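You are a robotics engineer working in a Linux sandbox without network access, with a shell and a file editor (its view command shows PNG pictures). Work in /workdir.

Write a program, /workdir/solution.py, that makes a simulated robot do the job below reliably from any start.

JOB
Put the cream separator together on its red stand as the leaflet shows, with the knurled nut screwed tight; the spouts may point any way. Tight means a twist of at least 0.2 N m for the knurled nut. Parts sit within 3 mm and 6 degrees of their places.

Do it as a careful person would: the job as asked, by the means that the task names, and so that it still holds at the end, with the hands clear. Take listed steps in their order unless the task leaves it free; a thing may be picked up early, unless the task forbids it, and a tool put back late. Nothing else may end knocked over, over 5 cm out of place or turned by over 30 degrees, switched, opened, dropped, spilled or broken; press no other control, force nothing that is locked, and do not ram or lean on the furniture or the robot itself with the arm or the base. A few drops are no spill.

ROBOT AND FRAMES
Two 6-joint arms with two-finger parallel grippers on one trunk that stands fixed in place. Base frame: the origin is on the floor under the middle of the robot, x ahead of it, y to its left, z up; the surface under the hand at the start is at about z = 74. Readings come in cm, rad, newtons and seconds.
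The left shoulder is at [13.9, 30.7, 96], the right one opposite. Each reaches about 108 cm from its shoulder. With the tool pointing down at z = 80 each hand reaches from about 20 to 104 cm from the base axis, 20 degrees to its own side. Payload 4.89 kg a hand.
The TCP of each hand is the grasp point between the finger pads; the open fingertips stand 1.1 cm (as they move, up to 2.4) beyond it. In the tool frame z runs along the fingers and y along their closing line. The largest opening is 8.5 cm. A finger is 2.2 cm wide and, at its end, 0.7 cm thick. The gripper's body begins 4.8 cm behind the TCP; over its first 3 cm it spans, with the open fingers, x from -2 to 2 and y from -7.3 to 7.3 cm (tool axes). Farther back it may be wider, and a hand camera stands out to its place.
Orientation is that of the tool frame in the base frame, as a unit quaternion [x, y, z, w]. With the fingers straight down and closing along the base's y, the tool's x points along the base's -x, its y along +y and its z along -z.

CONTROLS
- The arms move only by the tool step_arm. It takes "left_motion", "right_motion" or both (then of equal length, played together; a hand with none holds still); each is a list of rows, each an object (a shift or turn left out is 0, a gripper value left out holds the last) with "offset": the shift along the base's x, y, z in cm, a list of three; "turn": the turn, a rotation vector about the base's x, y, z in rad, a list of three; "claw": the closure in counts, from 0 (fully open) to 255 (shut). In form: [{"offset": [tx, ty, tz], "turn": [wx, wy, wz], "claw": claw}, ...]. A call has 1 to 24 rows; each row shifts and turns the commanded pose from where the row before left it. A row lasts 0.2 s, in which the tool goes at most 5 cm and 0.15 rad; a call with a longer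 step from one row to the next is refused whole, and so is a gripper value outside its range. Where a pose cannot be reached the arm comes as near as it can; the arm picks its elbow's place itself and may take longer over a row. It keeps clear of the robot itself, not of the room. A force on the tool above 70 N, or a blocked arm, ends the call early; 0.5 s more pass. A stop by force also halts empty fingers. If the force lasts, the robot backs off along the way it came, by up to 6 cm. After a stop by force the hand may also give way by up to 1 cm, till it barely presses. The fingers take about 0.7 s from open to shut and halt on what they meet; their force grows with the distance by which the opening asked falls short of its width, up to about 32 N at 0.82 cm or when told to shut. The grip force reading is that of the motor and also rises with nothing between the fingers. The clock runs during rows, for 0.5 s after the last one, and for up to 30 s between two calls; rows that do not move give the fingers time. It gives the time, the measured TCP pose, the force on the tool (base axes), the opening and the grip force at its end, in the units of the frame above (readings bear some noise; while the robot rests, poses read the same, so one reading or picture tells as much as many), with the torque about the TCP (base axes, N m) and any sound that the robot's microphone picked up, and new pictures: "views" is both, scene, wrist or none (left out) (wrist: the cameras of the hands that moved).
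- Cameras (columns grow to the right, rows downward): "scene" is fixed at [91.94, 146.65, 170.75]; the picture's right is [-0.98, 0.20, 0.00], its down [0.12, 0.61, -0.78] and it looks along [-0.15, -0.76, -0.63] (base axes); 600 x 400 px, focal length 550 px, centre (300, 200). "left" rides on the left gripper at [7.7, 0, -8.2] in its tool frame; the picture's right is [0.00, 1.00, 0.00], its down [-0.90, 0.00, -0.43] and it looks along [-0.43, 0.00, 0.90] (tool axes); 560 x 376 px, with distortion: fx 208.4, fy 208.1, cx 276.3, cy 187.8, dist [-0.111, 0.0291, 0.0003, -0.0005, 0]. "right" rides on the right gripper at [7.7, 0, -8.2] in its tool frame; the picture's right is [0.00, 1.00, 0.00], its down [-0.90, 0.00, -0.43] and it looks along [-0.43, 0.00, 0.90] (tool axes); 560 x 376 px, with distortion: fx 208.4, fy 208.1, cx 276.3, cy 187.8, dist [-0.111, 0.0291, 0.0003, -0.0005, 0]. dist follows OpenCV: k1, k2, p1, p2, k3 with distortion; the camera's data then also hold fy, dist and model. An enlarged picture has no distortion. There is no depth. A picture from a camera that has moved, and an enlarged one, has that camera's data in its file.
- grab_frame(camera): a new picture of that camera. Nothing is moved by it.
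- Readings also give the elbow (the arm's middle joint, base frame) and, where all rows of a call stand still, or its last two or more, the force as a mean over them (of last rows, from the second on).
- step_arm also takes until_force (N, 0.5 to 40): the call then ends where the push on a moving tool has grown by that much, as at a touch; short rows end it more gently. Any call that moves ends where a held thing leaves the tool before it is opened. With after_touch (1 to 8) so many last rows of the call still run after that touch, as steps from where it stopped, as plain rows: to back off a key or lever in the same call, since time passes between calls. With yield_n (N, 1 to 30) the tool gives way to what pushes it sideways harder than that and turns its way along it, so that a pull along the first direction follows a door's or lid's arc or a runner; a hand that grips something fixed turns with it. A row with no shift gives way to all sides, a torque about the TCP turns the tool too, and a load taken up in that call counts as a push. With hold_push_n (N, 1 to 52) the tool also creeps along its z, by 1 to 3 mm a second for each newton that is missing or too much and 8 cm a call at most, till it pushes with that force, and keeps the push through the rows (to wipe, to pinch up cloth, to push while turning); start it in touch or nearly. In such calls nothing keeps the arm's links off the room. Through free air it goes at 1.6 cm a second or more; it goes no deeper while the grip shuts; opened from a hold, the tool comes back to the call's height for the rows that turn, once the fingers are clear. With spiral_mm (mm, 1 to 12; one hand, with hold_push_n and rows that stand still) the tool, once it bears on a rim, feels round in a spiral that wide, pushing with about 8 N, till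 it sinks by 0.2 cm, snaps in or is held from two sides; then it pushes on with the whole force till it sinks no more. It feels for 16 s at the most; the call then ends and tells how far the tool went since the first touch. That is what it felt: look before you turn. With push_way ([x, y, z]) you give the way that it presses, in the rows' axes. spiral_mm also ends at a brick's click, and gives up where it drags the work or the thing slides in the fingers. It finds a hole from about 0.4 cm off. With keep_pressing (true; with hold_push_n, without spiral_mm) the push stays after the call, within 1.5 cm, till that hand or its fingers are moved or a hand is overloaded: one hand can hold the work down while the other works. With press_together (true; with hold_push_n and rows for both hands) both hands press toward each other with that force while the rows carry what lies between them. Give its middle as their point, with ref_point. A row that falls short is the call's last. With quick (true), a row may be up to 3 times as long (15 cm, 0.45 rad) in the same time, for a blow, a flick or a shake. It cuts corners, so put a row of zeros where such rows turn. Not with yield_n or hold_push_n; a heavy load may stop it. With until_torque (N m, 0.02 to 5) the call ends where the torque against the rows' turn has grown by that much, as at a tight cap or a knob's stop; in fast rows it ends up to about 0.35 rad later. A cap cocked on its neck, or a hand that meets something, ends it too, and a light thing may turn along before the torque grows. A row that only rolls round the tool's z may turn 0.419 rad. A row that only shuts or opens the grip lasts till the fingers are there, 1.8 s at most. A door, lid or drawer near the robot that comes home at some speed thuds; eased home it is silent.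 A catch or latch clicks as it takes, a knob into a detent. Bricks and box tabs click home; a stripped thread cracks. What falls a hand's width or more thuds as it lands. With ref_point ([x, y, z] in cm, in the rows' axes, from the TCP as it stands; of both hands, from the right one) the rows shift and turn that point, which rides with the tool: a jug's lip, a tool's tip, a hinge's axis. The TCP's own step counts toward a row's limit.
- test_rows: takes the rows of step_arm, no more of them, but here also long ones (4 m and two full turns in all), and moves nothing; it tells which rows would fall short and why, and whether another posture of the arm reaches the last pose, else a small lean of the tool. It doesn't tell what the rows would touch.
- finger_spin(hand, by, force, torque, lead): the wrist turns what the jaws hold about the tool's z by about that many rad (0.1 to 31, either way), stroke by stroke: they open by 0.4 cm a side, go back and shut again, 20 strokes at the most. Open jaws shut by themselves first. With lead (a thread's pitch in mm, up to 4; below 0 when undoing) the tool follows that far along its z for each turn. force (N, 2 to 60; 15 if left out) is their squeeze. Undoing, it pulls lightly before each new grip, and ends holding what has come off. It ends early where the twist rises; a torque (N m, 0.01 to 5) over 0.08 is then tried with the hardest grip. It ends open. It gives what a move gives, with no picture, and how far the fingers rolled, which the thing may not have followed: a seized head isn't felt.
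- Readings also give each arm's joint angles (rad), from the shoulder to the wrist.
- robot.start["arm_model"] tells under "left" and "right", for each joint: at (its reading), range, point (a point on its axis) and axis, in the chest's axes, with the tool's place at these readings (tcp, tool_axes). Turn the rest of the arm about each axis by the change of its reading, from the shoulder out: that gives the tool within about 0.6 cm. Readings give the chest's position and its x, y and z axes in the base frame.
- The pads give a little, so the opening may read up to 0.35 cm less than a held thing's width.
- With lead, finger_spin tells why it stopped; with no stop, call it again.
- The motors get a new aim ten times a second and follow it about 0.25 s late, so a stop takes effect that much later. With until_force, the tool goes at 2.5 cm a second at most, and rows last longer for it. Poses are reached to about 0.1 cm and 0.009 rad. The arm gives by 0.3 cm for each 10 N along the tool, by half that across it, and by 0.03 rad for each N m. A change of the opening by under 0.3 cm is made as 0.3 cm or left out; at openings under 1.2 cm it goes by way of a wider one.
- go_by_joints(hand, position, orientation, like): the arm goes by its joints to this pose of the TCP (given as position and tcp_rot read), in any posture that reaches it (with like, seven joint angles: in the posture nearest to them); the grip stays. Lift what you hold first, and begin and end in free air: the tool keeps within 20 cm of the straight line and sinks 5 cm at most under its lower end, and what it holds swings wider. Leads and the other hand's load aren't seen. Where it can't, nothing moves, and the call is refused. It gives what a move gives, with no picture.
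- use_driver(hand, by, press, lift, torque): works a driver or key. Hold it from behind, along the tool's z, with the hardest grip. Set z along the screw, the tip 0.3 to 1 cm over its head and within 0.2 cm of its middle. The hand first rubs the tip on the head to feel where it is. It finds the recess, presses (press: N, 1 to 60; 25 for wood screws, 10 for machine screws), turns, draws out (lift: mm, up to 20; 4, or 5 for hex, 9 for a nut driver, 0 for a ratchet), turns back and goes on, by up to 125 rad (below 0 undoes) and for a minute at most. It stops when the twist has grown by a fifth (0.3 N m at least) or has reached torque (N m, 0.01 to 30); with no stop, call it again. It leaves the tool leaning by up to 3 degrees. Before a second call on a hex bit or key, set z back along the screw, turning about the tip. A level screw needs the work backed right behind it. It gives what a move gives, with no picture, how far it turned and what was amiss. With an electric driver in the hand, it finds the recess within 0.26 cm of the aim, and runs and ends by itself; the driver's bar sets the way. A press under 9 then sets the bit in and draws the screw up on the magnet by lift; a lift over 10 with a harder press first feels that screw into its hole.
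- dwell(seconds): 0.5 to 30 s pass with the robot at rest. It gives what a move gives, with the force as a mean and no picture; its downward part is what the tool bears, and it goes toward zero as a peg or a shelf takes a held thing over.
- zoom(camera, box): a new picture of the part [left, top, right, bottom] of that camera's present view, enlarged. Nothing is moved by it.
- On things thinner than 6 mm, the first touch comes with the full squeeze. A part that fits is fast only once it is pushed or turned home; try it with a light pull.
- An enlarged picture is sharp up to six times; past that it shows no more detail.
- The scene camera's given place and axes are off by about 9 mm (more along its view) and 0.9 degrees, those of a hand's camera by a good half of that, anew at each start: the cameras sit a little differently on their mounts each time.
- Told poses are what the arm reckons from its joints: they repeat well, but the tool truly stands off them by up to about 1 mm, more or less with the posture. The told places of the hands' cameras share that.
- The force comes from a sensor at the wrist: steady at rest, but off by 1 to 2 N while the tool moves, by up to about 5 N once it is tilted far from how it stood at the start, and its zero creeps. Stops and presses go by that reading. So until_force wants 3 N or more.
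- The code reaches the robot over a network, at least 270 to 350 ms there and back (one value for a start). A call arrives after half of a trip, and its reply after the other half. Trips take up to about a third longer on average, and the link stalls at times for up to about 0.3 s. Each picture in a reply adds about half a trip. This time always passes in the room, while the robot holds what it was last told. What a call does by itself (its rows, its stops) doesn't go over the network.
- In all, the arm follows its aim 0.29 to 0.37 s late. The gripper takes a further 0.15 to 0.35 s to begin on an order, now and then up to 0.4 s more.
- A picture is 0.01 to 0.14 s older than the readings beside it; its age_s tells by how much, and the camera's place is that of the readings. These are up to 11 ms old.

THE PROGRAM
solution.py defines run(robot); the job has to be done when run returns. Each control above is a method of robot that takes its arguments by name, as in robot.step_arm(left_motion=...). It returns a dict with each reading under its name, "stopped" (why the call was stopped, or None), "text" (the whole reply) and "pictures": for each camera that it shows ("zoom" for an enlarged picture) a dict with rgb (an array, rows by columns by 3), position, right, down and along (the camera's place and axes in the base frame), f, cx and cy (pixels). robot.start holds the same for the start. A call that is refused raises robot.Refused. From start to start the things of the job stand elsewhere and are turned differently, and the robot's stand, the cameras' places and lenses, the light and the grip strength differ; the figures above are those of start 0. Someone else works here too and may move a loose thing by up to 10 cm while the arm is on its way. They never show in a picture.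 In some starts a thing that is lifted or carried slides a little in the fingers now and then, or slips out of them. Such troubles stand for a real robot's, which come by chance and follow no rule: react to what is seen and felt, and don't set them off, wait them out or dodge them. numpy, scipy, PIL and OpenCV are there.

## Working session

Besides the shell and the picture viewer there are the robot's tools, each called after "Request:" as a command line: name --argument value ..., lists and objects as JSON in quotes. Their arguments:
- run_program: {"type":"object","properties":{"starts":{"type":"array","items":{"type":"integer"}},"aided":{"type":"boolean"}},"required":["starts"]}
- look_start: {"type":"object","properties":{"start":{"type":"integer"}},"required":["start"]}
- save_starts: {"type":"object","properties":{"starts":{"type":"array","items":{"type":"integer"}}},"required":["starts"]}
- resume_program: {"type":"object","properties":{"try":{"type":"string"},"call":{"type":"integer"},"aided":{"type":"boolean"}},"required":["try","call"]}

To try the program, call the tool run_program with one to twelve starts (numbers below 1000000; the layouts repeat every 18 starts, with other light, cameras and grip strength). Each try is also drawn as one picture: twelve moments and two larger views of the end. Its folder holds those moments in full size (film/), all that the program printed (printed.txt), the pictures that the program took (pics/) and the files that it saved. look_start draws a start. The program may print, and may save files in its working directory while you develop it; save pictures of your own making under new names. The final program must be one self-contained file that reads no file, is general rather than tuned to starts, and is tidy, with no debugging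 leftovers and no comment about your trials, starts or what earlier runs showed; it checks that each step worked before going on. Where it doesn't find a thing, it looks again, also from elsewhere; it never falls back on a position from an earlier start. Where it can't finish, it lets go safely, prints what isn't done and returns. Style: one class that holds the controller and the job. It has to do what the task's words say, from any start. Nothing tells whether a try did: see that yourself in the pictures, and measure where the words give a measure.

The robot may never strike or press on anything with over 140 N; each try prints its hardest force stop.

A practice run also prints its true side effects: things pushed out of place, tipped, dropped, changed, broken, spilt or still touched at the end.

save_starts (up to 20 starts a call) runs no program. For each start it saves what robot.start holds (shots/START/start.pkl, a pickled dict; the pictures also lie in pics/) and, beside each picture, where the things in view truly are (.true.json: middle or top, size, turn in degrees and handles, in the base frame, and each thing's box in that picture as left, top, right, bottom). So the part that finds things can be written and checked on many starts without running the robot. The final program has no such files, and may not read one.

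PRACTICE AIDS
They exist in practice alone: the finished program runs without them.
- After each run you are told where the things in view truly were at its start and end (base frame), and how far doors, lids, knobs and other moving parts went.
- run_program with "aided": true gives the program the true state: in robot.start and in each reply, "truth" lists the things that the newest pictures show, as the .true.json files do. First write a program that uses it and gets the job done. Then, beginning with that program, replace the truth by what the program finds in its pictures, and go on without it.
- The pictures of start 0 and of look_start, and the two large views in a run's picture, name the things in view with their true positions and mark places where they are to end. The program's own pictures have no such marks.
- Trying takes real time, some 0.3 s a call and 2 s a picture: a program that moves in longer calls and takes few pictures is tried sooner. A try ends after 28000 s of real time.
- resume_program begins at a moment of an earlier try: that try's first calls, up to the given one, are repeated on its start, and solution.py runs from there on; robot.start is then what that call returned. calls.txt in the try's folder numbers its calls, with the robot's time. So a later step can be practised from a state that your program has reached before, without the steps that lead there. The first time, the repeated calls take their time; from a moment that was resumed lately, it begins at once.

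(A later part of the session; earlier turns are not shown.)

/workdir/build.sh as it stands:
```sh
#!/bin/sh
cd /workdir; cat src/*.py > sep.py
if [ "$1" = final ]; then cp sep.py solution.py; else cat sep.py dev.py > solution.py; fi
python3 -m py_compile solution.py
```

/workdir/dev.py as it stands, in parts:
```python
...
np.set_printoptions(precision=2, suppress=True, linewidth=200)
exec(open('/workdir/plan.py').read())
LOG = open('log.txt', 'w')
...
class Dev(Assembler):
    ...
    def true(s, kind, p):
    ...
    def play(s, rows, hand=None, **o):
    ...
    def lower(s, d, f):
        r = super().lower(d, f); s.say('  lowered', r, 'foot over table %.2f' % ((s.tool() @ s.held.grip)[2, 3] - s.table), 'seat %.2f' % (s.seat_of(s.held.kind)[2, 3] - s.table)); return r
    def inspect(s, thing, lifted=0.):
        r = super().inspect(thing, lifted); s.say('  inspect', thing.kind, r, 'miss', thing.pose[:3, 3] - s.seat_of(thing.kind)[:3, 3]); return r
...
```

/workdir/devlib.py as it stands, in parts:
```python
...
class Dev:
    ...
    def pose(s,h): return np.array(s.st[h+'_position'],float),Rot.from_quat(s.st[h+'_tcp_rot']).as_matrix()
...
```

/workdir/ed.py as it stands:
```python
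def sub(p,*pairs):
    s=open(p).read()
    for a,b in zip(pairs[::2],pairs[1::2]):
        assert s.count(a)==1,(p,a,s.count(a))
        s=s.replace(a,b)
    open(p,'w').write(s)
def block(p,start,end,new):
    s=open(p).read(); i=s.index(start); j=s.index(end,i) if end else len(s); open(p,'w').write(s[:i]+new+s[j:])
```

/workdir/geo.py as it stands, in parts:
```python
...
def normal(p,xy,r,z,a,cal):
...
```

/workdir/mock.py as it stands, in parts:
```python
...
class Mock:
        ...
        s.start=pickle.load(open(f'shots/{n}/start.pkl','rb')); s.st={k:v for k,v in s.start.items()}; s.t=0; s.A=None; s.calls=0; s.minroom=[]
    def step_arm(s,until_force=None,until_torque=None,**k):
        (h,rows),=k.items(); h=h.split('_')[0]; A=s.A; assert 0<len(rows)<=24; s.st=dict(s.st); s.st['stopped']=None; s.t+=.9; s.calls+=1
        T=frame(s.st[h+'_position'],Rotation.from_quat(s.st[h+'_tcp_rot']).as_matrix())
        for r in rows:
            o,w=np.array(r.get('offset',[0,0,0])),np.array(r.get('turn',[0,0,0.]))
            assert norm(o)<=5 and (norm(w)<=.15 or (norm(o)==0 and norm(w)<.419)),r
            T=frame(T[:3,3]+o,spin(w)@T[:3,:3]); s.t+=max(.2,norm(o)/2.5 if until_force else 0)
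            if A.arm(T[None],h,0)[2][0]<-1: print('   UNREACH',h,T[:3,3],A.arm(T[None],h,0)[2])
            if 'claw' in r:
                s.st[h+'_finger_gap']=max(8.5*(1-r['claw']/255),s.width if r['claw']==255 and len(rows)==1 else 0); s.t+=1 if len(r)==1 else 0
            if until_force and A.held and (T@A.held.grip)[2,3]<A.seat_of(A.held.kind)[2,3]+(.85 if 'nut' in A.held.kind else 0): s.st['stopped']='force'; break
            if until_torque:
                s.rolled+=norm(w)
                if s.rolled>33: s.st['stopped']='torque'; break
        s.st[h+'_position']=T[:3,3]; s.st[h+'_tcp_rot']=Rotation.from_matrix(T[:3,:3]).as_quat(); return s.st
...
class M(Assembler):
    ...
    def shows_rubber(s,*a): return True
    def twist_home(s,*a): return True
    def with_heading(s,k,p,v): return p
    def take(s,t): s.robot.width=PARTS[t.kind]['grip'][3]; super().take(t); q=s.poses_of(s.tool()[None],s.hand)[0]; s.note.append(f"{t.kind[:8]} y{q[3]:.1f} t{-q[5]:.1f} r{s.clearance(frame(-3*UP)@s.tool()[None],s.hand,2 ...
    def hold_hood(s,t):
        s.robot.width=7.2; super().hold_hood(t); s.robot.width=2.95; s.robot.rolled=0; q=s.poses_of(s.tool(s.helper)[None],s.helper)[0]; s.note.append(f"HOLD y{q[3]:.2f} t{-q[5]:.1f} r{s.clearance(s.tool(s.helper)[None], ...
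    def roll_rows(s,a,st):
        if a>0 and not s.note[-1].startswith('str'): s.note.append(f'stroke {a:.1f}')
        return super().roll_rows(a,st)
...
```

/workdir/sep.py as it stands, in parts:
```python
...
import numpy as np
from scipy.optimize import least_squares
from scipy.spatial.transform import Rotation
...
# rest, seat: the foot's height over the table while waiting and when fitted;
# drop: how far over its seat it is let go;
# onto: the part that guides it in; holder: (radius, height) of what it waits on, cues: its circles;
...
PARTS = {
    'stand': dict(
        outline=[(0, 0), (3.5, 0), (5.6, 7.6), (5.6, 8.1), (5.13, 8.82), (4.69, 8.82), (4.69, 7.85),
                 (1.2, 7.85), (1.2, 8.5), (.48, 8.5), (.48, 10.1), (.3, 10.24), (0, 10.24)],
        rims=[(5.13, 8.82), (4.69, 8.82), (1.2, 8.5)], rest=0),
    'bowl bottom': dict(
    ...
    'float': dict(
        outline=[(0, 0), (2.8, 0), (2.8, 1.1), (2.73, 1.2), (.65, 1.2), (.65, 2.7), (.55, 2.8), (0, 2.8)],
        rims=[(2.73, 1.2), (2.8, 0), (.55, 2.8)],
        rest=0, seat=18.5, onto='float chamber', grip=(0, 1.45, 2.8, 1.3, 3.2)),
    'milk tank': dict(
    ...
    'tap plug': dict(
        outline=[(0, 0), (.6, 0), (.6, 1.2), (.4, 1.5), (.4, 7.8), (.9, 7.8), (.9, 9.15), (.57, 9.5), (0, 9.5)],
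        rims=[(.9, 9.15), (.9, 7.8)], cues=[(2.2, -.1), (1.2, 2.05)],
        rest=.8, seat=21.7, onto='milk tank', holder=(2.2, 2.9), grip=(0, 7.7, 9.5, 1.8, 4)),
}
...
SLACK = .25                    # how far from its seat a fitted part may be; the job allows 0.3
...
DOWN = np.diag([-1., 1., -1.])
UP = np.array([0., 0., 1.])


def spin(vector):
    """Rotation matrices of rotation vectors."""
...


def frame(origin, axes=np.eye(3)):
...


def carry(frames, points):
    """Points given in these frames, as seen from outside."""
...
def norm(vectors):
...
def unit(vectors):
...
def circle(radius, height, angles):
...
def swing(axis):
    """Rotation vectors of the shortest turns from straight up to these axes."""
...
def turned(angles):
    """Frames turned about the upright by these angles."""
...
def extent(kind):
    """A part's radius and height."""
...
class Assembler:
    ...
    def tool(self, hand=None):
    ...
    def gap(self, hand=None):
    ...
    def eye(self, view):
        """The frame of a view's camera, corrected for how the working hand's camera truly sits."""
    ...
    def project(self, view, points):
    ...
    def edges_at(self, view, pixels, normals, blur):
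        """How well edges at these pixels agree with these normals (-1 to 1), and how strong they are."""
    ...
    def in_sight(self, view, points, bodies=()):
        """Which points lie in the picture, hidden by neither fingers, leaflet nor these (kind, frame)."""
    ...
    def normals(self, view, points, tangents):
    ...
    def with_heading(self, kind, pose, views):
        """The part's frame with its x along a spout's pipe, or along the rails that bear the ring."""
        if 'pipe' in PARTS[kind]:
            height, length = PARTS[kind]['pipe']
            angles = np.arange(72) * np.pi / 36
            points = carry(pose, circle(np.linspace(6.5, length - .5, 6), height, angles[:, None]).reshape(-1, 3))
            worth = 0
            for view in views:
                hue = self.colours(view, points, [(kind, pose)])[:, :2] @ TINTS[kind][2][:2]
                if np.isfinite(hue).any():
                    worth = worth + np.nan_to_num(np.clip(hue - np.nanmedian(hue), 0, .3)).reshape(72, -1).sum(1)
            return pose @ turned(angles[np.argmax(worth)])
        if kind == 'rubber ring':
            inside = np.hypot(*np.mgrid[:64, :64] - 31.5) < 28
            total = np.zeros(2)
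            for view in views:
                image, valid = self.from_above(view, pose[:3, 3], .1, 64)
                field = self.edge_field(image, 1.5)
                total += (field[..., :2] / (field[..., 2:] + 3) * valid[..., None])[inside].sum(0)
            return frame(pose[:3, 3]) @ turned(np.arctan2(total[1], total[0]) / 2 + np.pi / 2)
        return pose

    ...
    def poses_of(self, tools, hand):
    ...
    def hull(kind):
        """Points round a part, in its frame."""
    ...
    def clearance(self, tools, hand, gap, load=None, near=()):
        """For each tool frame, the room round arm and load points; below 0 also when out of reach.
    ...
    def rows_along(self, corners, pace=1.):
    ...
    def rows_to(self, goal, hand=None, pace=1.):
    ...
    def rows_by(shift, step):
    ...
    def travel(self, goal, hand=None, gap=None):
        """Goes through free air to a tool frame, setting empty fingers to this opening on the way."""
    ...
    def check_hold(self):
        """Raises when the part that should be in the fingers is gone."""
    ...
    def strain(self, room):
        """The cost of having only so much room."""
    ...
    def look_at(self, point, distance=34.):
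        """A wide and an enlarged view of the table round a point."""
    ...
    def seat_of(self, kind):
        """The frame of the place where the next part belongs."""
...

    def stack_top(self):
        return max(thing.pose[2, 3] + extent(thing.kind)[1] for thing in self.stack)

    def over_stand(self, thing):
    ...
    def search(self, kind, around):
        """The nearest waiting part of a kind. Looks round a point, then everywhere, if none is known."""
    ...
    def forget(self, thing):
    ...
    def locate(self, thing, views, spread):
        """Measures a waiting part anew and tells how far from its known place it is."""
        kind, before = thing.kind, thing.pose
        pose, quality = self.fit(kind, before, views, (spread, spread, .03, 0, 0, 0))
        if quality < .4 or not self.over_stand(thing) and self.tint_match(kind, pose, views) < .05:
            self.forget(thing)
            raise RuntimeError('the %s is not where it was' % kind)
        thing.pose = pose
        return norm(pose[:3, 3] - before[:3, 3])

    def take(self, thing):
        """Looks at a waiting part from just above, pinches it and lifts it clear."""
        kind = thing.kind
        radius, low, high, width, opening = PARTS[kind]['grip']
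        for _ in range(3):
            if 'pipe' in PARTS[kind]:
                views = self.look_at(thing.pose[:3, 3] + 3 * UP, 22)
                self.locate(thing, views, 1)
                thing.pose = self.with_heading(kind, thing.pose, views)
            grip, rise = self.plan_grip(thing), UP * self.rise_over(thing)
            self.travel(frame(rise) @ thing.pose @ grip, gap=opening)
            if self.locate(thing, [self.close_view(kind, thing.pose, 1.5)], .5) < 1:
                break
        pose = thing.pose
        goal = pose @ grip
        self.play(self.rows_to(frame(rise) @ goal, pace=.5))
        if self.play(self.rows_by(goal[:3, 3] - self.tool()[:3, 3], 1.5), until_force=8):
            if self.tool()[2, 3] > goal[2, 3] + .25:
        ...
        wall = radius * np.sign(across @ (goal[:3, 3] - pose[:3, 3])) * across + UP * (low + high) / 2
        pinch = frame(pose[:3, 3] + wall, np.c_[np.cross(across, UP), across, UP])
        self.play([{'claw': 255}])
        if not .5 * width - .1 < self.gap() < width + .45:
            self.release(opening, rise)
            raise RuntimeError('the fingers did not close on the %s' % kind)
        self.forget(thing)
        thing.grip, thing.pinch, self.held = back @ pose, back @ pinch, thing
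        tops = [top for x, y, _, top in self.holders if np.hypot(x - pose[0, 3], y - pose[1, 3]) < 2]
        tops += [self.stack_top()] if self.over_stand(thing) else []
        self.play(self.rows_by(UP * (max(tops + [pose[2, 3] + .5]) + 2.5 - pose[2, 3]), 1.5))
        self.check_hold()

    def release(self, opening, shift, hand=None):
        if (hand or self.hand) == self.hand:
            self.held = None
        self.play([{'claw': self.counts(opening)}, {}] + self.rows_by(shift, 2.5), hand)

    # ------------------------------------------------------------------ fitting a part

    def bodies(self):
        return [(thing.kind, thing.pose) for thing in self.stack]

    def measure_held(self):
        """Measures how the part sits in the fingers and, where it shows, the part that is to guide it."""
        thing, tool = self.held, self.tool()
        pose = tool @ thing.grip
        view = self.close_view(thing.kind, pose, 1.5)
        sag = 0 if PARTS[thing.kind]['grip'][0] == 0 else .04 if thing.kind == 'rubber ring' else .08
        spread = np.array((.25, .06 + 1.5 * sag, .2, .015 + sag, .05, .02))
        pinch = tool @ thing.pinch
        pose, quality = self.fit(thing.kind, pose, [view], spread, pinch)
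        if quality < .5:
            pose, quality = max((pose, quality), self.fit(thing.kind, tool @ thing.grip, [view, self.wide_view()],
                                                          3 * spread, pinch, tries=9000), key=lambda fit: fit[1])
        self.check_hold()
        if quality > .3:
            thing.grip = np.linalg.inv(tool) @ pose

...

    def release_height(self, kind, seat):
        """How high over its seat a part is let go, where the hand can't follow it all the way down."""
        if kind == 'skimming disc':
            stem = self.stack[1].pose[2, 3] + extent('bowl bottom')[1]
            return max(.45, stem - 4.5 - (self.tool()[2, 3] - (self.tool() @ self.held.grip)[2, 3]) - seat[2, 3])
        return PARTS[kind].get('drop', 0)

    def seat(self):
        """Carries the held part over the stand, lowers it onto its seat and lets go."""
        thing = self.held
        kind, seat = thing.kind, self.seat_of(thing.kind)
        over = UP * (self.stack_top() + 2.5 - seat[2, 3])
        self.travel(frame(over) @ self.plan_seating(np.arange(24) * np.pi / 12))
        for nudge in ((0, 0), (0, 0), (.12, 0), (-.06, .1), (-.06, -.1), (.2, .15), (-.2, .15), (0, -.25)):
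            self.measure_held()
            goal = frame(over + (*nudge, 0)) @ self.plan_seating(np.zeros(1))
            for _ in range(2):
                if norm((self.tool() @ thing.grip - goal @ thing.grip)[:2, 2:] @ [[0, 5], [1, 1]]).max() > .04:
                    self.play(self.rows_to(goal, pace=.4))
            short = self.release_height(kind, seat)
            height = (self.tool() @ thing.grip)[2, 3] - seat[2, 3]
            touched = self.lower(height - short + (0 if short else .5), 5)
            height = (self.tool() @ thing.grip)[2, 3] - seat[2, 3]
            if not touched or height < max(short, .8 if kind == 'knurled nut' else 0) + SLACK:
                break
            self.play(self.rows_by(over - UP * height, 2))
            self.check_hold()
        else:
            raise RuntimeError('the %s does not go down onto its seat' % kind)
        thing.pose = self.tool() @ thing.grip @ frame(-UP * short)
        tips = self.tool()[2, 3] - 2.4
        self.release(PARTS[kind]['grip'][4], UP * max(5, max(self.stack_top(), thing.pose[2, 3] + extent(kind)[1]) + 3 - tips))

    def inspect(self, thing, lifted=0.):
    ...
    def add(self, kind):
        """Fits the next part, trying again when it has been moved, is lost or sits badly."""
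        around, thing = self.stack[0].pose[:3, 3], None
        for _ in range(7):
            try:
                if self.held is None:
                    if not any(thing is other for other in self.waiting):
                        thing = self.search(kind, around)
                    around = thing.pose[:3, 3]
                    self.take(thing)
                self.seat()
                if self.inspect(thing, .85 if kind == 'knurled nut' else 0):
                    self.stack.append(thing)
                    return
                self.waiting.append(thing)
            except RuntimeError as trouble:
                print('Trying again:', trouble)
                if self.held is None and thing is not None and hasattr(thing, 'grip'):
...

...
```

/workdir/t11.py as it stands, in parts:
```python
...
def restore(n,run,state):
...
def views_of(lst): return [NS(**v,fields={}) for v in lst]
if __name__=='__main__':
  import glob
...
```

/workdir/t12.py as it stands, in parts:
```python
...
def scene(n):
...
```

```bash
cd /workdir && cp -r src /tmp/src_011 && cat > /tmp/e.py <<'E'
import sys; sys.path.insert(0,'/workdir')
from ed import *
a,b,c,d=[f'/workdir/src/{n}.py' for n in ('a_head','b_vision','c_motion','d_job')]
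sub(a,"(.65, 1.2), (.65, 2.7), (.55, 2.8), (0, 2.8)],\n        rims=[(2.73, 1.2), (2.8, 0), (.55, 2.8)],\n        rest=0, seat=18.5,",
      "(.65, 1.2), (.65, 2.75), (.61, 2.8), (0, 2.8)],\n        rims=[(2.73, 1.2), (2.8, 0), (.61, 2.8)],\n        rest=0, seat=18.55,",
    "[(0, 0), (.6, 0), (.6, 1.2), (.4, 1.5),","[(0, 0), (.55, 0), (.55, 1.2), (.4, 1.5),",
    "rest=.8, seat=21.7, onto='milk tank',","rest=.8, seat=21.7, push=30, onto='milk tank',",
    "# drop: how far over its seat it is let go;","# drop: how far over its seat it is let go; push: the force that takes it home;")
sub(b,"""            angles = np.arange(72) * np.pi / 36
            points = carry(pose, circle(np.linspace(6.5, length - .5, 6)""","""            angles = np.arange(180) * np.pi / 90
            points = carry(pose, circle(np.linspace(6.5, length - .5, 6)""",
 """.reshape(72, -1).sum(1)
            return pose @ turned(angles[np.argmax(worth)])""",""".reshape(180, -1).sum(1)
            return pose @ turned(angles[np.argmax(gaussian_filter1d(worth, 2, mode='wrap'))])""",
 """            worth = 0
            for view in views:
                hue""","""            worth = np.zeros(180)
            for view in views:
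                hue""")
sub(a,"from scipy.optimize","from scipy.ndimage import gaussian_filter1d\nfrom scipy.optimize")
block(c,"    def stack_top(self):",None,'''    def over_stand(self, pose):
        return norm(pose[:2, 3] - self.stack[0].pose[:2, 3]) < 4

    def top_at(self, pose):
        """How high the stack or the holder at a part's place reaches."""
        tops = [top for x, y, _, top in self.holders if np.hypot(x - pose[0, 3], y - pose[1, 3]) < 2]
        if self.over_stand(pose):
            tops += [thing.pose[2, 3] + extent(thing.kind)[1] for thing in self.stack]
        return max(tops + [pose[2, 3] + .5])

    def clear_of(self, pose):
        """The shift that lifts a part from this place, clear of what it sits on."""
        return UP * (self.top_at(pose) + 2.5 - pose[2, 3])

    def rise_over(self, kind, pose):
        """The shift that lifts the fingers from their grip on a part, to look at it from clear above."""
        top = max(extent(kind)[1], self.top_at(pose) - pose[2, 3] if self.over_stand(pose) else 0)
        return UP * (top - PARTS[kind]['grip'][1] + (5.5 if 'disc' in kind else 4))

    def on_holder(self, thing):
        return abs(thing.pose[2, 3] - self.table - PARTS[thing.kind]['rest']) < .3

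    def ways_to_take(self, thing):
        """Tool frames in a waiting part's frame, by tilt and by turn; their tilts; and the room they have."""
        radius, low, high, width, opening = PARTS[thing.kind]['grip']
        if thing.kind == 'rubber ring':
            tilts = (-.8, .8)
        else:
            tilts = (0, -.2, -.4, -.6, -.8, .2, .4) + ((-.95, .6, .8) if radius else ())
        grips, tilts = self.grips(radius, low if self.on_holder(thing) else max(low, .05), high, width, tilts,
                                  PARTS[thing.kind].get('flare', 0))
        grips = (turned(TURNS)[None] @ grips[:, None]).reshape(-1, 4, 4)
        tools, near = thing.pose @ grips, [thing] + (self.stack if self.over_stand(thing.pose) else [])
        room = np.minimum(self.clearance(tools, self.hand, opening, near=near),
                          self.clearance(frame(self.rise_over(thing.kind, thing.pose)) @ tools, self.hand, opening))
        return grips, tilts, room.reshape(len(tilts), -1)

    def plan_grip(self, thing):
        """The tool frame, in the part's frame, that suits both taking it and setting it down at its goal."""
        kind, hand, near = thing.kind, self.hand, self.stack + [thing]
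        radius, _, _, width, opening = PARTS[kind]['grip']
        grips, tilts, room = self.ways_to_take(thing)
        takes, gives, over = thing.pose @ grips, thing.goal @ grips, frame(self.clear_of(thing.goal))
        load = np.tile(carry(over @ thing.goal, self.hull(kind)[:33]), (len(gives), 1, 1))
        take_costs = self.strain(room)
        give_costs = self.strain(np.minimum(self.clearance(gives, hand, opening, near=near),
                                            self.clearance(over @ gives, hand, width, load, near))).reshape(room.shape)
        if kind == 'rubber ring' and self.on_holder(thing):
            take_costs += 150 * np.cos(TURNS) ** 2
        take_yaws, give_yaws = (self.poses_of(tools, hand)[:, 3].reshape(room.shape) for tools in (takes, gives))
        now = self.poses_of(self.tool()[None], hand)[0, 3]
        leaning = np.where(tilts > 0, 30, 14) * np.abs(tilts) + (0 if radius else 30) * (tilts != 0)
        take_costs += 1.5 * np.abs(take_yaws - now) + leaning[:, None]
        total = take_costs + (give_costs[:, None] + 2 * np.abs(give_yaws[:, None] - take_yaws[..., None])).min(2)
        if total.min() > 900:
            raise RuntimeError('the %s is out of reach' % kind)
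        return grips[np.argmin(total + self.random.uniform(0, .5, room.shape))]

    def plan_seating(self, turns):
        """The tool frame that holds the part upright at its goal, turned by the best of these angles."""
        thing = self.held
        now = self.tool() @ thing.grip
        parts = frame(thing.goal[:3, 3]) @ turned(turns) @ frame([0, 0, 0], spin(-swing(now[:3, 2])) @ now[:3, :3])
        tools = parts @ np.linalg.inv(thing.grip)
        room = np.minimum(*(self.clearance(lift @ tools, self.hand, PARTS[thing.kind]['grip'][4],
                                           carry(lift @ parts, self.hull(thing.kind)), self.stack + [thing])
                            for lift in (np.eye(4), frame(self.clear_of(thing.goal)))))
        yaws = self.poses_of(np.concatenate([self.tool()[None], tools]), self.hand)[:, 3]
        return tools[np.argmin(self.strain(room) + 2 * np.abs(yaws[1:] - yaws[0]))]
''')
sub(a,"UP = np.array([0., 0., 1.])\n","UP = np.array([0., 0., 1.])\nTURNS = np.arange(24) * np.pi / 12\n")
sub(d,"not self.over_stand(thing) and","not self.over_stand(before) and",
"""                views = self.look_at(thing.pose[:3, 3] + 3 * UP, 22)
                self.locate(thing, views, 1)
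                thing.pose = self.with_heading(kind, thing.pose, views)
            grip, rise = self.plan_grip(thing), UP * self.rise_over(thing)""",
"""                self.bring_near(thing)
            grip, rise = self.plan_grip(thing), self.rise_over(kind, thing.pose)""",
"""        tops = [top for x, y, _, top in self.holders if np.hypot(x - pose[0, 3], y - pose[1, 3]) < 2]
        tops += [self.stack_top()] if self.over_stand(thing) else []
        self.play(self.rows_by(UP * (max(tops + [pose[2, 3] + .5]) + 2.5 - pose[2, 3]), 1.5))
""","""        self.play(self.rows_by(self.clear_of(pose), 1.5))
""",
"spread = np.array((.25, .06 + 1.5 * sag, .2, .015 + sag, .05, .02))","spread = np.array((.25, .06 + 1.5 * sag, .1 + sag, .015 + sag, .05, .02))",
"                    around = thing.pose[:3, 3]\n","                    around, thing.goal = thing.pose[:3, 3], self.seat_of(kind)\n",
"    # ------------------------------------------------------------------ fitting a part\n",
'''    # ------------------------------------------------------------------ a spout that stands too far off

    def bring_near(self, spout):
        """Looks at a spout, and moves it by its pipe for as long as the fingers can't get at its wall."""
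        for _ in range(5):
            views = self.look_at(spout.pose[:3, 3] + 3 * UP, 22)
            self.locate(spout, views, 1)
            spout.pose = self.with_heading(spout.kind, spout.pose, views)
            if self.over_stand(spout.pose) or self.ways_to_take(spout)[2].max() > 1:
                return
            pinch, room = self.pipe_pinch(spout, spout.pose)
            if room > 1.2:
                self.drag(spout, pinch)
            else:
                self.swing_pipe(spout)

    def room_without(self, thing, tools, gap, **options):
        """The least room along each row of tool frames, were this waiting part not there."""
        waiting = self.waiting
        self.forget(thing)
        room = [self.clearance(column, self.hand, gap, **options) for column in np.swapaxes(tools, 0, 1)]
        self.waiting = waiting
        return np.min(room, 0)

    def pipe_pinch(self, spout, pose):
        """The roomiest tool frame that pinches the end of a spout's pipe at this place, and its room."""
        height, length = PARTS[spout.kind]['pipe']
        angles = np.array(list(itertools.product(np.arange(-1.1, 1.11, .07), np.arange(-.3, .91, .07), (0, np.pi))))
        tools = pose @ frame([length - 1.5, 0, height], Rotation.from_euler('XYZ', angles).as_matrix() @ DOWN)
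        tools = tools[:, None] @ frame([(0, 0, -1.1), (0, 0, -5)])
        room = self.room_without(spout, tools, 4.5)
        return tools[np.argmax(room), 0], room.max()

    def drag(self, spout, pinch):
        """Pulls a spout by its pipe over the table, to where its wall can be pinched."""
        start = spout.pose
        shifts = circle(np.array([6., 8, 10, 12, 14])[:, None], 0, TURNS).reshape(-1, 3)
        costs = 0
        for share in (.4, .7, 1):
            moves = frame(share * shifts)
            room = self.room_without(spout, (moves @ pinch)[:, None], 4.5, near=[spout],
                                     load=carry(moves @ start, self.hull(spout.kind)))
            costs = np.maximum(costs, self.strain(room))
        for index in np.flatnonzero(costs < 900):
            spout.pose = frame(shifts[index]) @ start
            costs[index] += 2 * np.square(max(4 - self.ways_to_take(spout)[2].max(), 0))
        spout.pose, shift = start, shifts[np.argmin(costs)]
        if costs.min() > 900:
            raise RuntimeError('there is no room to pull the %s nearer' % spout.kind)
        back = -4 * pinch[:3, 2]
        self.travel(frame(back) @ pinch, gap=4.5)
        self.play(self.rows_by(-back, 1), until_force=8)
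        self.play([{'claw': 255}])
        if self.gap() > .6:
            before = self.tool()[:3, 3]
            self.play(self.rows_by(shift, 1), until_force=15)
            spout.pose = frame((self.tool()[:3, 3] - before) * (1, 1, 0)) @ start
        self.release(4.5, back)

    def swing_pipe(self, spout):
        """Turns a spout's pipe into reach by pushing it with the tap plug, and puts the plug back."""
        height, length = PARTS[spout.kind]['pipe']

        def swung(angle):
            """A spout that is pushed at its pipe turns about a point behind its middle."""
            return spout.pose @ frame([-3, 0, 0]) @ turned(angle) @ frame([3, 0, 0])

        angle = max((.4, .7, 1, 1.3, -.4, -.7, -1, -1.3),
                    key=lambda angle: self.pipe_pinch(spout, swung(angle))[1] - .5 * abs(angle))
        points = carry(swung(np.linspace(-.25 * np.sign(angle), angle - .1 * np.sign(angle), 5)),
                       np.array([[length - 2.2, 0, height]]))[:, 0]
        points = np.vstack([points[0] + 3.5 * UP, points, points[-1] + 3.5 * UP])
        plug = self.search('tap plug', spout.pose[:3, 3])
        plug.goal = plug.pose
        self.take(plug)
        plug.goal = plug.pose
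        leans = np.array(list(itertools.product(np.arange(-.48, .5, .06), np.arange(-.48, .5, .06), [0])))
        axes = (spin(leans[norm(leans) < .5])[:, None] @ spin(TURNS[::4, None] * UP)).reshape(-1, 1, 3, 3)
        tools = frame(points, axes) @ frame(-1.4 * UP) @ np.linalg.inv(plug.grip)
        room = self.room_without(spout, tools, 1.8)
        if room.max() > .3:
            way = tools[np.argmax(room)]
            self.travel(way[0])
            if not self.play(self.rows_along(self.poses_of(way[:-1], self.hand), .15), until_force=7):
                spout.pose = swung(angle)
            self.play(self.rows_by(3.5 * UP, 1.5))
        self.seat()
        self.waiting.append(plug)
        if room.max() <= .3:
            raise LookupError('the %s is out of reach' % spout.kind)

    # ------------------------------------------------------------------ fitting a part
''')
block(d,"    def seat(self):","    def inspect(",'''    def seat(self):
        """Carries the held part over its goal, lowers it there and lets go."""
        thing = self.held
        kind, seat, over = thing.kind, thing.goal, self.clear_of(thing.goal)
        self.travel(frame(over) @ self.plan_seating(TURNS))
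        for nudge in ((0, 0), (0, 0), (.12, 0), (-.06, .1), (-.06, -.1), (.2, .15), (-.2, .15), (0, -.25)):
            self.measure_held()
            goal = frame(over + (*nudge, 0)) @ self.plan_seating(np.zeros(1))
            for _ in range(2):
                if norm((self.tool() @ thing.grip - goal @ thing.grip)[:2, 2:] @ [[0, 5], [1, 1]]).max() > .04:
                    self.play(self.rows_to(goal, pace=.4))
            short = self.release_height(kind, seat)
            touched = self.lower(self.height_left() - short + (0 if short else .5), 5)
            if 'push' in PARTS[kind]:
                self.push_in(PARTS[kind]['push'] if self.over_stand(seat) else 9)
            if not touched or self.height_left() < max(short + SLACK, 1.1 if kind == 'knurled nut' else .5):
                break
            self.play(self.rows_by(over - UP * self.height_left(), 2))
            self.check_hold()
        else:
            raise RuntimeError('the %s does not go down onto its seat' % kind)
        thing.pose = self.tool() @ thing.grip @ frame(-UP * short)
        top = max(self.top_at(seat), thing.pose[2, 3] + extent(kind)[1])
        self.release(PARTS[kind]['grip'][4], UP * max(5, top + 5.4 - self.tool()[2, 3]))

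''')
sub(d,"    def release_height(self",'''    def height_left(self):
        """How high the held part is over its goal."""
        return (self.tool() @ self.held.grip)[2, 3] - self.held.goal[2, 3]

    def push_in(self, force):
        """Feels for the hole under the held plug and pushes the plug in with this force."""
        self.play([{}] * 4, hold_push_n=force, spiral_mm=4, push_way=[0, 0, -1])
        self.check_hold()

    def release_height(self''')
E
python3 /tmp/e.py && ./build.sh && grep -n "stack_top" src/*.py mock.py dev.py; python3 - <<'E'
import re
s=open('/workdir/mock.py').read()
s=s.replace("def step_arm(s,until_force=None,until_torque=None,**k):","def step_arm(s,until_force=None,until_torque=None,hold_push_n=None,spiral_mm=None,push_way=None,**k):")
s=s.replace("if until_force and A.held and (T@A.held.grip)[2,3]<A.seat_of(A.held.kind)[2,3]+","if until_force==5 and A.held and (T@A.held.grip)[2,3]<A.held.goal[2,3]+")
s=s.replace("    def twist_home(s,*a): return True","""    def twist_home(s,*a): return True
    def drag(s,sp,p): s.robot.width=1.4; a=sp.pose[:3,3].copy(); r=s.pipe_pinch(sp,sp.pose)[1]; super().drag(sp,p); s.note.append(f"DRAG r{r:.1f} t{p[:3,2].round(2)} {a[:2].round(1)}->{sp.pose[:2,3].round(1)} wall{s.ways_to_take(sp)[2].max():.1f}")
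    def swing_pipe(s,sp): super().swing_pipe(sp); s.note.append(f"SWING ->{np.degrees(np.arctan2(*sp.pose[1::-1,0])):.0f}")
    def room_without(s,t,tools,gap,**o):
        r=super().room_without(t,tools,gap,**o)
        if gap==1.8: s.note.append(f'sweep r{r.max():.1f} t{tools[r.argmax(),0,:3,2].round(2)}')
        return r""")
open('/workdir/mock.py','w').write(s)
E
for n in 3 4 7 0; do timeout 550 python3 mock.py $n > /tmp/mock$n.txt 2>&1 & done; wait; cat /tmp/mock{3,4,7,0}.txt | cut -c1-1200; nproc
```

```text
Not finished: the skim milk spout is out of reach. Not fitted: skim milk spout, cream spout, float chamber, float, milk tank, tap plug.
3 t=423 calls=120 cpu=17 bowl bot y-0.2 t-0.0 r8.3|rubber r y-0.1 t0.8 r2.3|skimming y0.7 t-0.0 r3.9|skimming y0.4 t-0.0 r4.2|skimming y0.7 t-0.0 r3.9|skimming y0.4 t-0.0 r4.3|skimming y0.9 t-0.0 r4.2|necked d y0.9 t-0.0 r5.8|bowl hoo y-0.1 t-0.0 r1.4|knurled  y0.8 t-0.0 r2.6|HOLD y-1.57 t1.2 r3.7|stroke 5.8|tap plug y-0.1 t-0.0 r10.9|sweep r-0.5 t[ 0.35 -0.12 -0.93]
Not finished: the skim milk spout is out of reach. Not fitted: skim milk spout, cream spout, float chamber, float, milk tank, tap plug.
4 t=424 calls=121 cpu=17 bowl bot y0.2 t-0.0 r7.3|rubber r y0.3 t-0.8 r1.6|skimming y0.7 t-0.0 r3.8|skimming y0.5 t-0.0 r4.2|skimming y0.7 t-0.0 r3.9|skimming y0.5 t-0.0 r4.2|skimming y1.0 t-0.0 r4.2|necked d y1.0 t-0.0 r5.8|bowl hoo y-0.5 t-0.0 r2.9|knurled  y0.9 t-0.0 r1.5|HOLD y-1.57 t1.2 r3.3|stroke 5.8|tap plug y-0.1 t-0.0 r8.5|sweep r-0.1 t[ 0.23 -0.29 -0.93]
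Not finished: the skim milk spout is out of reach. Not fitted: skim milk spout, cream spout, float chamber, float, milk tank, tap plug.
7 t=417 calls=118 cpu=15 bowl bot y-0.1 t-0.0 r8.0|rubber r y0.0 t-0.8 r2.4|skimming y0.8 t-0.0 r3.9|skimming y0.5 t-0.0 r4.2|skimming y0.8 t-0.0 r3.8|skimming y0.5 t-0.0 r4.2|skimming y1.0 t-0.0 r4.2|necked d y1.0 t-0.0 r5.7|bowl hoo y1.0 t-0.0 r6.2|knurled  y1.2 t-0.0 r7.9|HOLD y-1.57 t1.2 r3.9|stroke 5.8|tap plug y-0.1 t-0.0 r8.6|sweep r-0.9 t[ 0.29 -0.29 -0.91]
The separator is put together.
0 t=561 calls=159 cpu=17 bowl bot y-0.7 t-0.0 r6.8|rubber r y0.8 t-0.8 r1.6|skimming y0.0 t-0.0 r3.9|skimming y0.3 t-0.0 r4.2|skimming y0.0 t-0.0 r3.8|skimming y0.3 t-0.0 r4.3|skimming y-0.3 t-0.0 r4.2|necked d y-0.3 t-0.0 r5.6|bowl hoo y0.0 t-0.0 r3.2|knurled  y0.5 t-0.0 r4.2|HOLD y0.00 t1.2 r1.1|stroke 5.9|skim mil y-2.4 t-0.8 r6.1|cream sp y-0.1 t-0.0 r5.1|float ch y-0.1 t-0.0 r4.5|float y-0.5 t-0.0 r1.6|milk tan y-0.5 t-0.0 r12.4|tap plug y-0.6 t-0.0 r9.5
2
```

```bash
cd /workdir && cat > t14.py <<'E'
from t12 import *
for n in (3,4,7):
    A,sp=scene(n); print(n,sp.pose[:3,3]); height,length=PARTS[sp.kind]['pipe']
    swung=lambda a: sp.pose@frame([-3,0,0])@turned(a)@frame([3,0,0])
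    print('  pinch',[(a,round(A.pipe_pinch(sp,swung(a))[1],1)) for a in (0,-.2,-.4,-.6,-.8,-1,-1.2)])
    g=A.grips(0,7.7,9.5,1.8,(0,))[0][0]
    leans=np.array(list(itertools.product(np.arange(-.72,.73,.03),np.arange(-.72,.1,.03),[0])))
    axes=(spin(leans[norm(leans)<.73])[:,None]@spin(TURNS[::6,None]*UP)).reshape(-1,1,3,3)
    for deep,lever in ((1.4,9.4),(.8,10.2)):
      out=[]
      for a,up in ((.22,2.7),(.22,0),(0,0),(-.3,0),(-.6,0),(-.9,0)):
        p=carry(swung(a),np.array([[lever,0,height+up]]))
        T=frame(p,axes)@frame(-deep*UP)@g
        r=A.room_without(sp,T,1.8); i=r.argmax(); out.append(f'{r[i]:.1f}{T[i,0,:2,2]}')
      print('  ',deep,lever,*out)
E
python3 t14.py
```

```text
3 [112.57 -50.91  74.  ]
  pinch [(0, np.float64(0.3)), (-0.2, np.float64(1.7)), (-0.4, np.float64(2.2)), (-0.6, np.float64(2.8)), (-0.8, np.float64(2.8)), (-1, np.float64(1.4)), (-1.2, np.float64(-2.2))]Traceback (most recent call last):
  File "/workdir/t14.py", line 14, in <module>
    r=A.room_without(sp,T,1.8); i=r.argmax(); out.append(f'{r[i]:.1f}{T[i,0,:2,2]}')
  File "/workdir/mock.py", line 39, in room_without
    if gap==1.8: s.note.append(f'sweep r{r.max():.1f} t{tools[r.argmax(),0,:3,2].round(2)}')
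                 ^^^^^^
AttributeError: 'M' object has no attribute 'note'. Did you mean: 'route'?
```

```bash
cd /workdir && sed -i 's/A.hand,A.helper=.right.,.left.$/A.hand,A.helper="right","left"; A.note=[]/' t12.py && python3 t14.py | sed 's/np.float64//g'
```

```text
3 [112.57 -50.91  74.  ]
  pinch [(0, (0.3)), (-0.2, (1.7)), (-0.4, (2.2)), (-0.6, (2.8)), (-0.8, (2.8)), (-1, (1.4)), (-1.2, (-2.2))]
   1.4 9.4 4.7[ 0.22 -0.61] 3.6[ 0.22 -0.61] 5.9[ 0.22 -0.61] 8.0[ 0.28 -0.58] 8.4[ 0.34 -0.5 ] 7.6[ 0.42 -0.39]
   0.8 10.2 5.8[ 0.19 -0.63] 4.6[ 0.19 -0.63] 6.1[ 0.19 -0.63] 8.2[ 0.22 -0.56] 9.2[ 0.31 -0.48] 7.6[ 0.4  -0.34]
4 [110.83 -49.88  74.  ]
  pinch [(0, (-3.6)), (-0.2, (-1.1)), (-0.4, (1.1)), (-0.6, (1.8)), (-0.8, (2.1)), (-1, (0.8)), (-1.2, (-0.1))]
   1.4 9.4 1.3[ 0.23 -0.4 ] 0.2[ 0.19 -0.63] 2.6[ 0.17 -0.63] 3.4[ 0.17 -0.63] 5.6[ 0.19 -0.61] 5.9[ 0.34 -0.43]
   0.8 10.2 1.5[ 0.2  -0.46] 0.6[ 0.17 -0.38] 2.6[ 0.14 -0.63] 3.1[ 0.14 -0.63] 5.8[ 0.17 -0.61] 6.3[ 0.23 -0.35]
7 [111.28 -50.83  74.  ]
  pinch [(0, (-5.2)), (-0.2, (-2.8)), (-0.4, (-0.2)), (-0.6, (1.5)), (-0.8, (2.0)), (-1, (2.6)), (-1.2, (2.6))]
   1.4 9.4 0.4[ 0.23 -0.46] -1.4[ 0.23 -0.4 ] 1.1[ 0.19 -0.63] 4.0[ 0.17 -0.63] 5.4[ 0.19 -0.63] 7.5[ 0.25 -0.53]
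   0.8 10.2 0.9[ 0.2  -0.48] -0.8[ 0.19 -0.63] 1.6[ 0.17 -0.63] 3.7[ 0.14 -0.63] 5.1[ 0.17 -0.61] 7.7[ 0.22 -0.53]
```

```bash
cd /workdir && cat > t15.py <<'E'
from t11 import *
import glob
ims=[]
for n in (3,4,7,12):
    A=restore(n,'011',os.path.basename(sorted(glob.glob(f'runs/011_start{n}/state*'))[0])); S=pickle.load(open(f'runs/011_start{n}/seen.pkl','rb')); V_=views_of(S[0])
    mid=carry(A.leaflet,np.array([[0,15,20.]]))
    vs=sorted(V_[::2],key=lambda v:norm(A.project(v,mid)[0]-(280,150)))[:2]
    for v in vs:
        im=cv2.resize(v.rgb[:,:,::-1],None,fx=1.25,fy=1.25,interpolation=cv2.INTER_CUBIC)
        for col,C in (((0,255,0),[(-21.25,0,0),(21.25,0,0),(21.25,12.5,27.3),(-21.25,12.5,27.3)]),((255,0,255),[(-21.25,30,0),(21.25,30,0),(21.25,17.5,27.3),(-21.25,17.5,27.3)])):
            C=np.array(C+C[:1],float)
            for p,q in zip(C,C[1:]):
                for u in A.project(v,carry(A.leaflet,np.linspace(p,q,20))): 
                    if abs(u).max()<2000: cv2.circle(im,tuple(int(x) for x in (u+.5)*1.25-.5),1,col,-1)
        ims.append(im)
cv2.imwrite('/tmp/m.png',np.vstack([np.hstack(ims[i:i+2]) for i in (0,2,4)]))
E
python3 t15.py
```

```text
(no output)
```

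View /tmp/m.png

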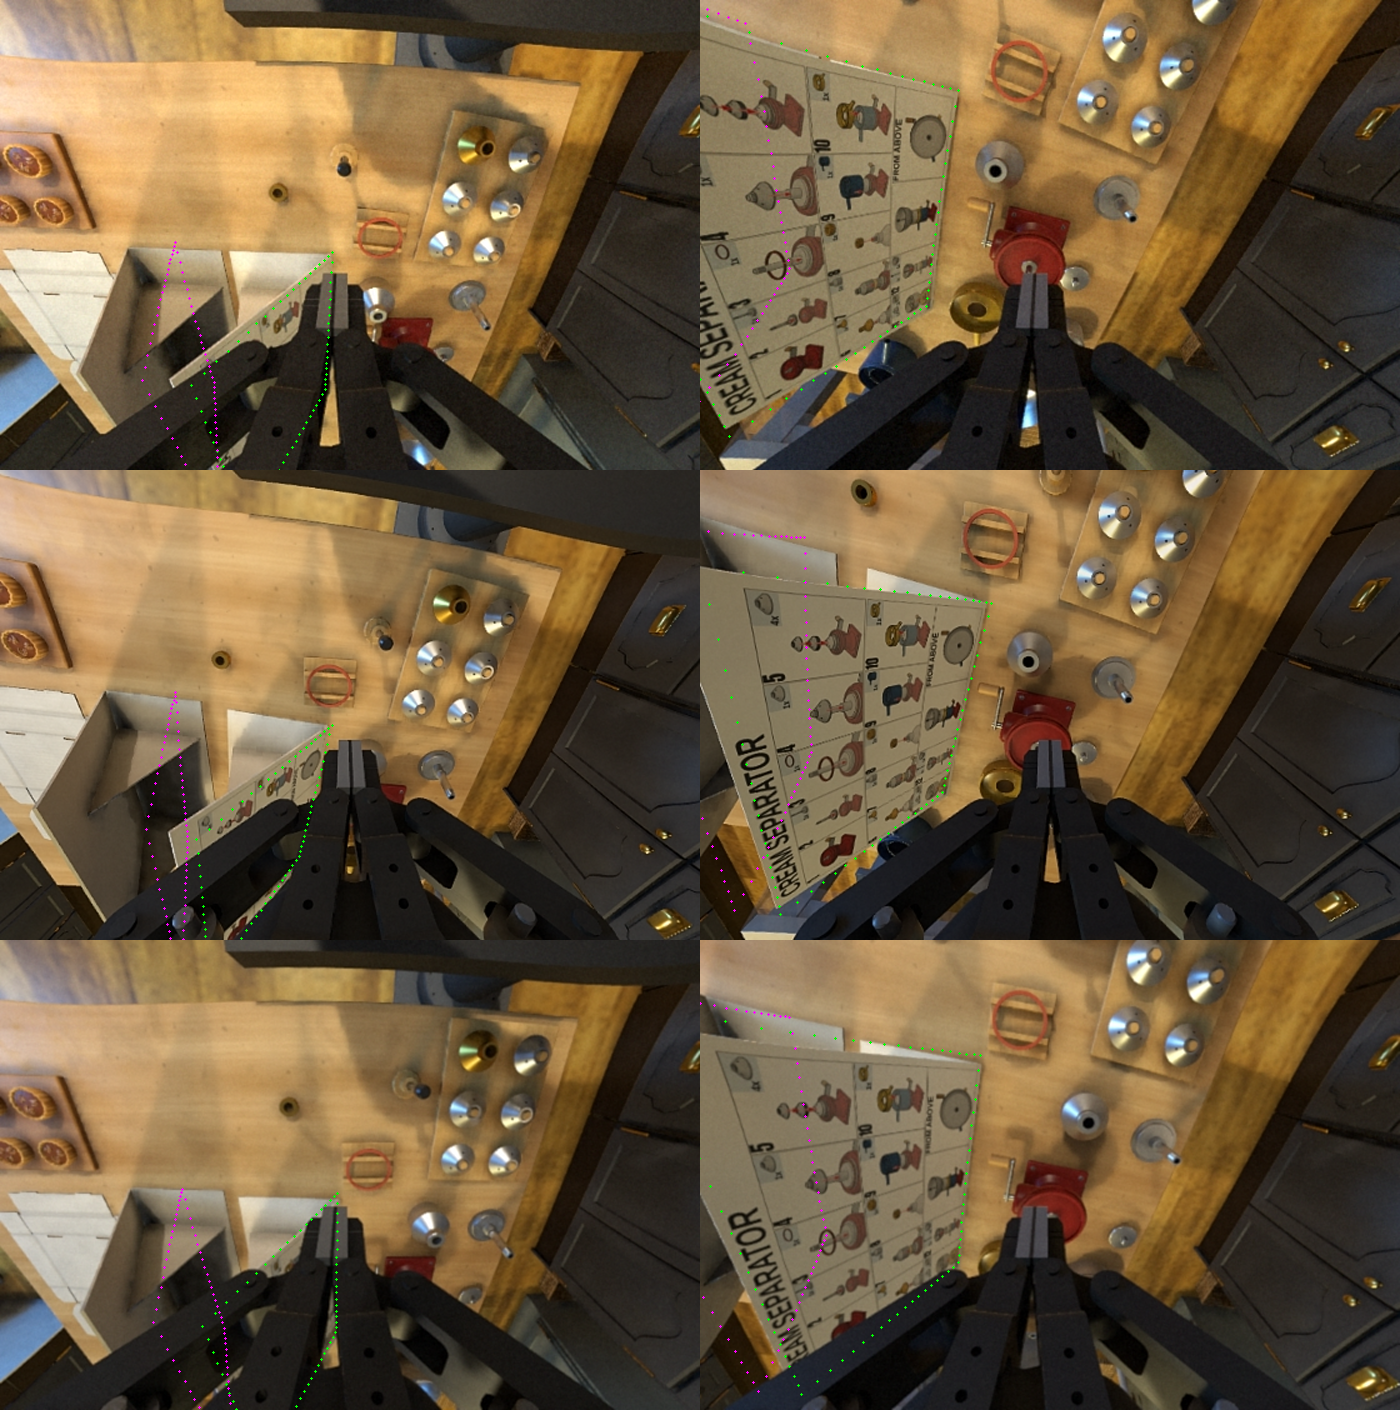

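```bash
cd /workdir; grep -l leaflet -r shots runs --include=*.json --include=*.txt | head; grep -h -o "separator leaflet[^;]*" -r runs/*/printed.txt runs/*/*.txt | sort | uniq | head; python3 - <<'E'
import json,glob
seen=set()
for f in sorted(glob.glob('/workdir/shots/*/pics/*.true.json')+glob.glob('/workdir/runs/*/pics/*.true.json')):
    T=json.load(open(f)); T=T if isinstance(T,list) else T.get('things',T)
    for t in T:
        if 'leaflet' in t['name']:
            k=f.split('/')[3]
            if k not in seen: seen.add(k); print(k,{a:b for a,b in t.items() if a!='box'})
E
```

```text
runs/011_start3/log.txt
runs/010_start5/log.txt
runs/011_start8/log.txt
runs/011_start7/log.txt
runs/011_start11/log.txt
runs/011_start13/log.txt
runs/011_start1/log.txt
runs/011_start5/log.txt
runs/011_start4/log.txt
runs/011_start10/log.txt
```

```bash
cd /workdir && cat > t16.py <<'E'
from t11 import *
import glob,sys
def load(n,run='011'):
    A=restore(n,run,os.path.basename(sorted(glob.glob(f'runs/{run}_start{n}/state*'))[0])); S=pickle.load(open(f'runs/{run}_start{n}/seen.pkl','rb')); return A,views_of(S[0])
def pts(g,k=30):
    C=np.stack([np.c_[-g[:,3],0*g[:,3],g[:,6]],np.c_[g[:,3],0*g[:,3],g[:,6]],np.c_[g[:,3],g[:,4],g[:,5]],np.c_[-g[:,3],g[:,4],g[:,5]]],1); D=np.roll(C,-1,1)-C
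    P=(C[:,None]+((np.arange(k)+.5)/k)[None,:,None,None]*D[:,None]).reshape(len(g),-1,3); T=np.tile(unit(D),(1,k,1))
    F=frame(np.c_[g[:,:2],np.full(len(g),74.)],spin(g[:,2:3]*UP)); return carry(F,P),T@np.swapaxes(F[:,:3,:3],1,2)
if __name__=='__main__':
  ims=[]
  for n in (3,4,7,0,1,5,8,9,12):
    A,V=load(n); L=A.leaflet; A.leaflet=None; rng=np.random.default_rng(0)
    g=np.array([[*L[:2,3],np.arctan2(L[1,0],L[0,0]),21.25,13,28.5,0.2]]); g0=g[0].copy()
    for blur,sc,keep in ((3,1.5,40),(3,.8,30),(2,.5,20),(2,.3,10),(1,.2,10),(1,.1,5),(1,.05,1)):
        G=np.vstack([g,np.repeat(g,1200//len(g),0)+sc*rng.normal(size=(1200//len(g)*len(g),7))*(1,.6,.02,.5,1,1,.1)])
        P,T=pts(G); w=0
        for v in V:
            vis=A.in_sight(v,P[0])
            if vis.any(): w=w+A.edges_at(v,A.project(v,P[:,vis]),A.normals(v,P[:,vis],T[:,vis]),float(blur))[0].sum(1)/120
        g=G[np.argsort(-w)[:keep]]
    print(n,round(w.max(),2),g[0],'d',g[0,:3]-g0[:3],'len %.1f lean %.1f'%(np.hypot(*g[0,4:6]),np.degrees(np.arctan2(*g[0,4:6]))),flush=True)
    if n in (3,4,7):
      for v in sorted(V[::2],key=lambda v:-A.in_sight(v,P[0]).sum())[:2]:
        im=cv2.resize(v.rgb[:,:,::-1],None,fx=1.25,fy=1.25,interpolation=cv2.INTER_CUBIC)
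        for u in A.project(v,pts(g,16)[0][0]):
            if abs(u).max()<2000: cv2.circle(im,tuple(int(x) for x in (u+.5)*1.25-.5),1,(0,255,0),-1)
        ims.append(im)
  cv2.imwrite('/tmp/m.png',np.vstack([np.hstack(ims[i:i+2]) for i in (0,2,4)]))
E
timeout 560 python3 t16.py
```

```text
3 2.85 [ 72.56 -42.61   3.13  21.13  13.89  23.97   0.01] d [-0.02  0.97  0.03] len 27.7 lean 30.1
4 3.01 [ 74.77 -40.27   3.08  21.01  15.35  26.43   0.35] d [0.05 0.31 0.05] len 30.6 lean 30.1
7 2.4 [ 73.88 -41.49   3.14  20.96  14.66  26.77   0.35] d [0.88 0.31 0.  ] len 30.5 lean 28.7
0 2.86 [83.4  24.54 -2.37 20.99 15.09 26.42  0.48] d [-0.14  0.43 -0.01] len 30.4 lean 29.7
1 3.27 [82.36 23.6  -2.36 20.97 15.18 26.54  0.8 ] d [-0.48  0.58  0.02] len 30.6 lean 29.8
5 3.08 [81.41 23.1  -2.29 20.95 15.04 26.66  0.4 ] d [-0.24  0.38 -0.02] len 30.6 lean 29.4
8 3.18 [82.27 23.88 -2.34 21.04 14.98 26.46  0.45] d [-0.19  0.22 -0.  ] len 30.4 lean 29.5
9 3.12 [79.   25.47 -2.33 21.01 15.39 26.39  0.54] d [-0.22  0.32 -0.  ] len 30.5 lean 30.2
12 3.17 [82.23 24.89 -2.44 21.02 14.89 26.61  0.4 ] d [-0.31  0.17  0.03] len 30.5 lean 29.2
```

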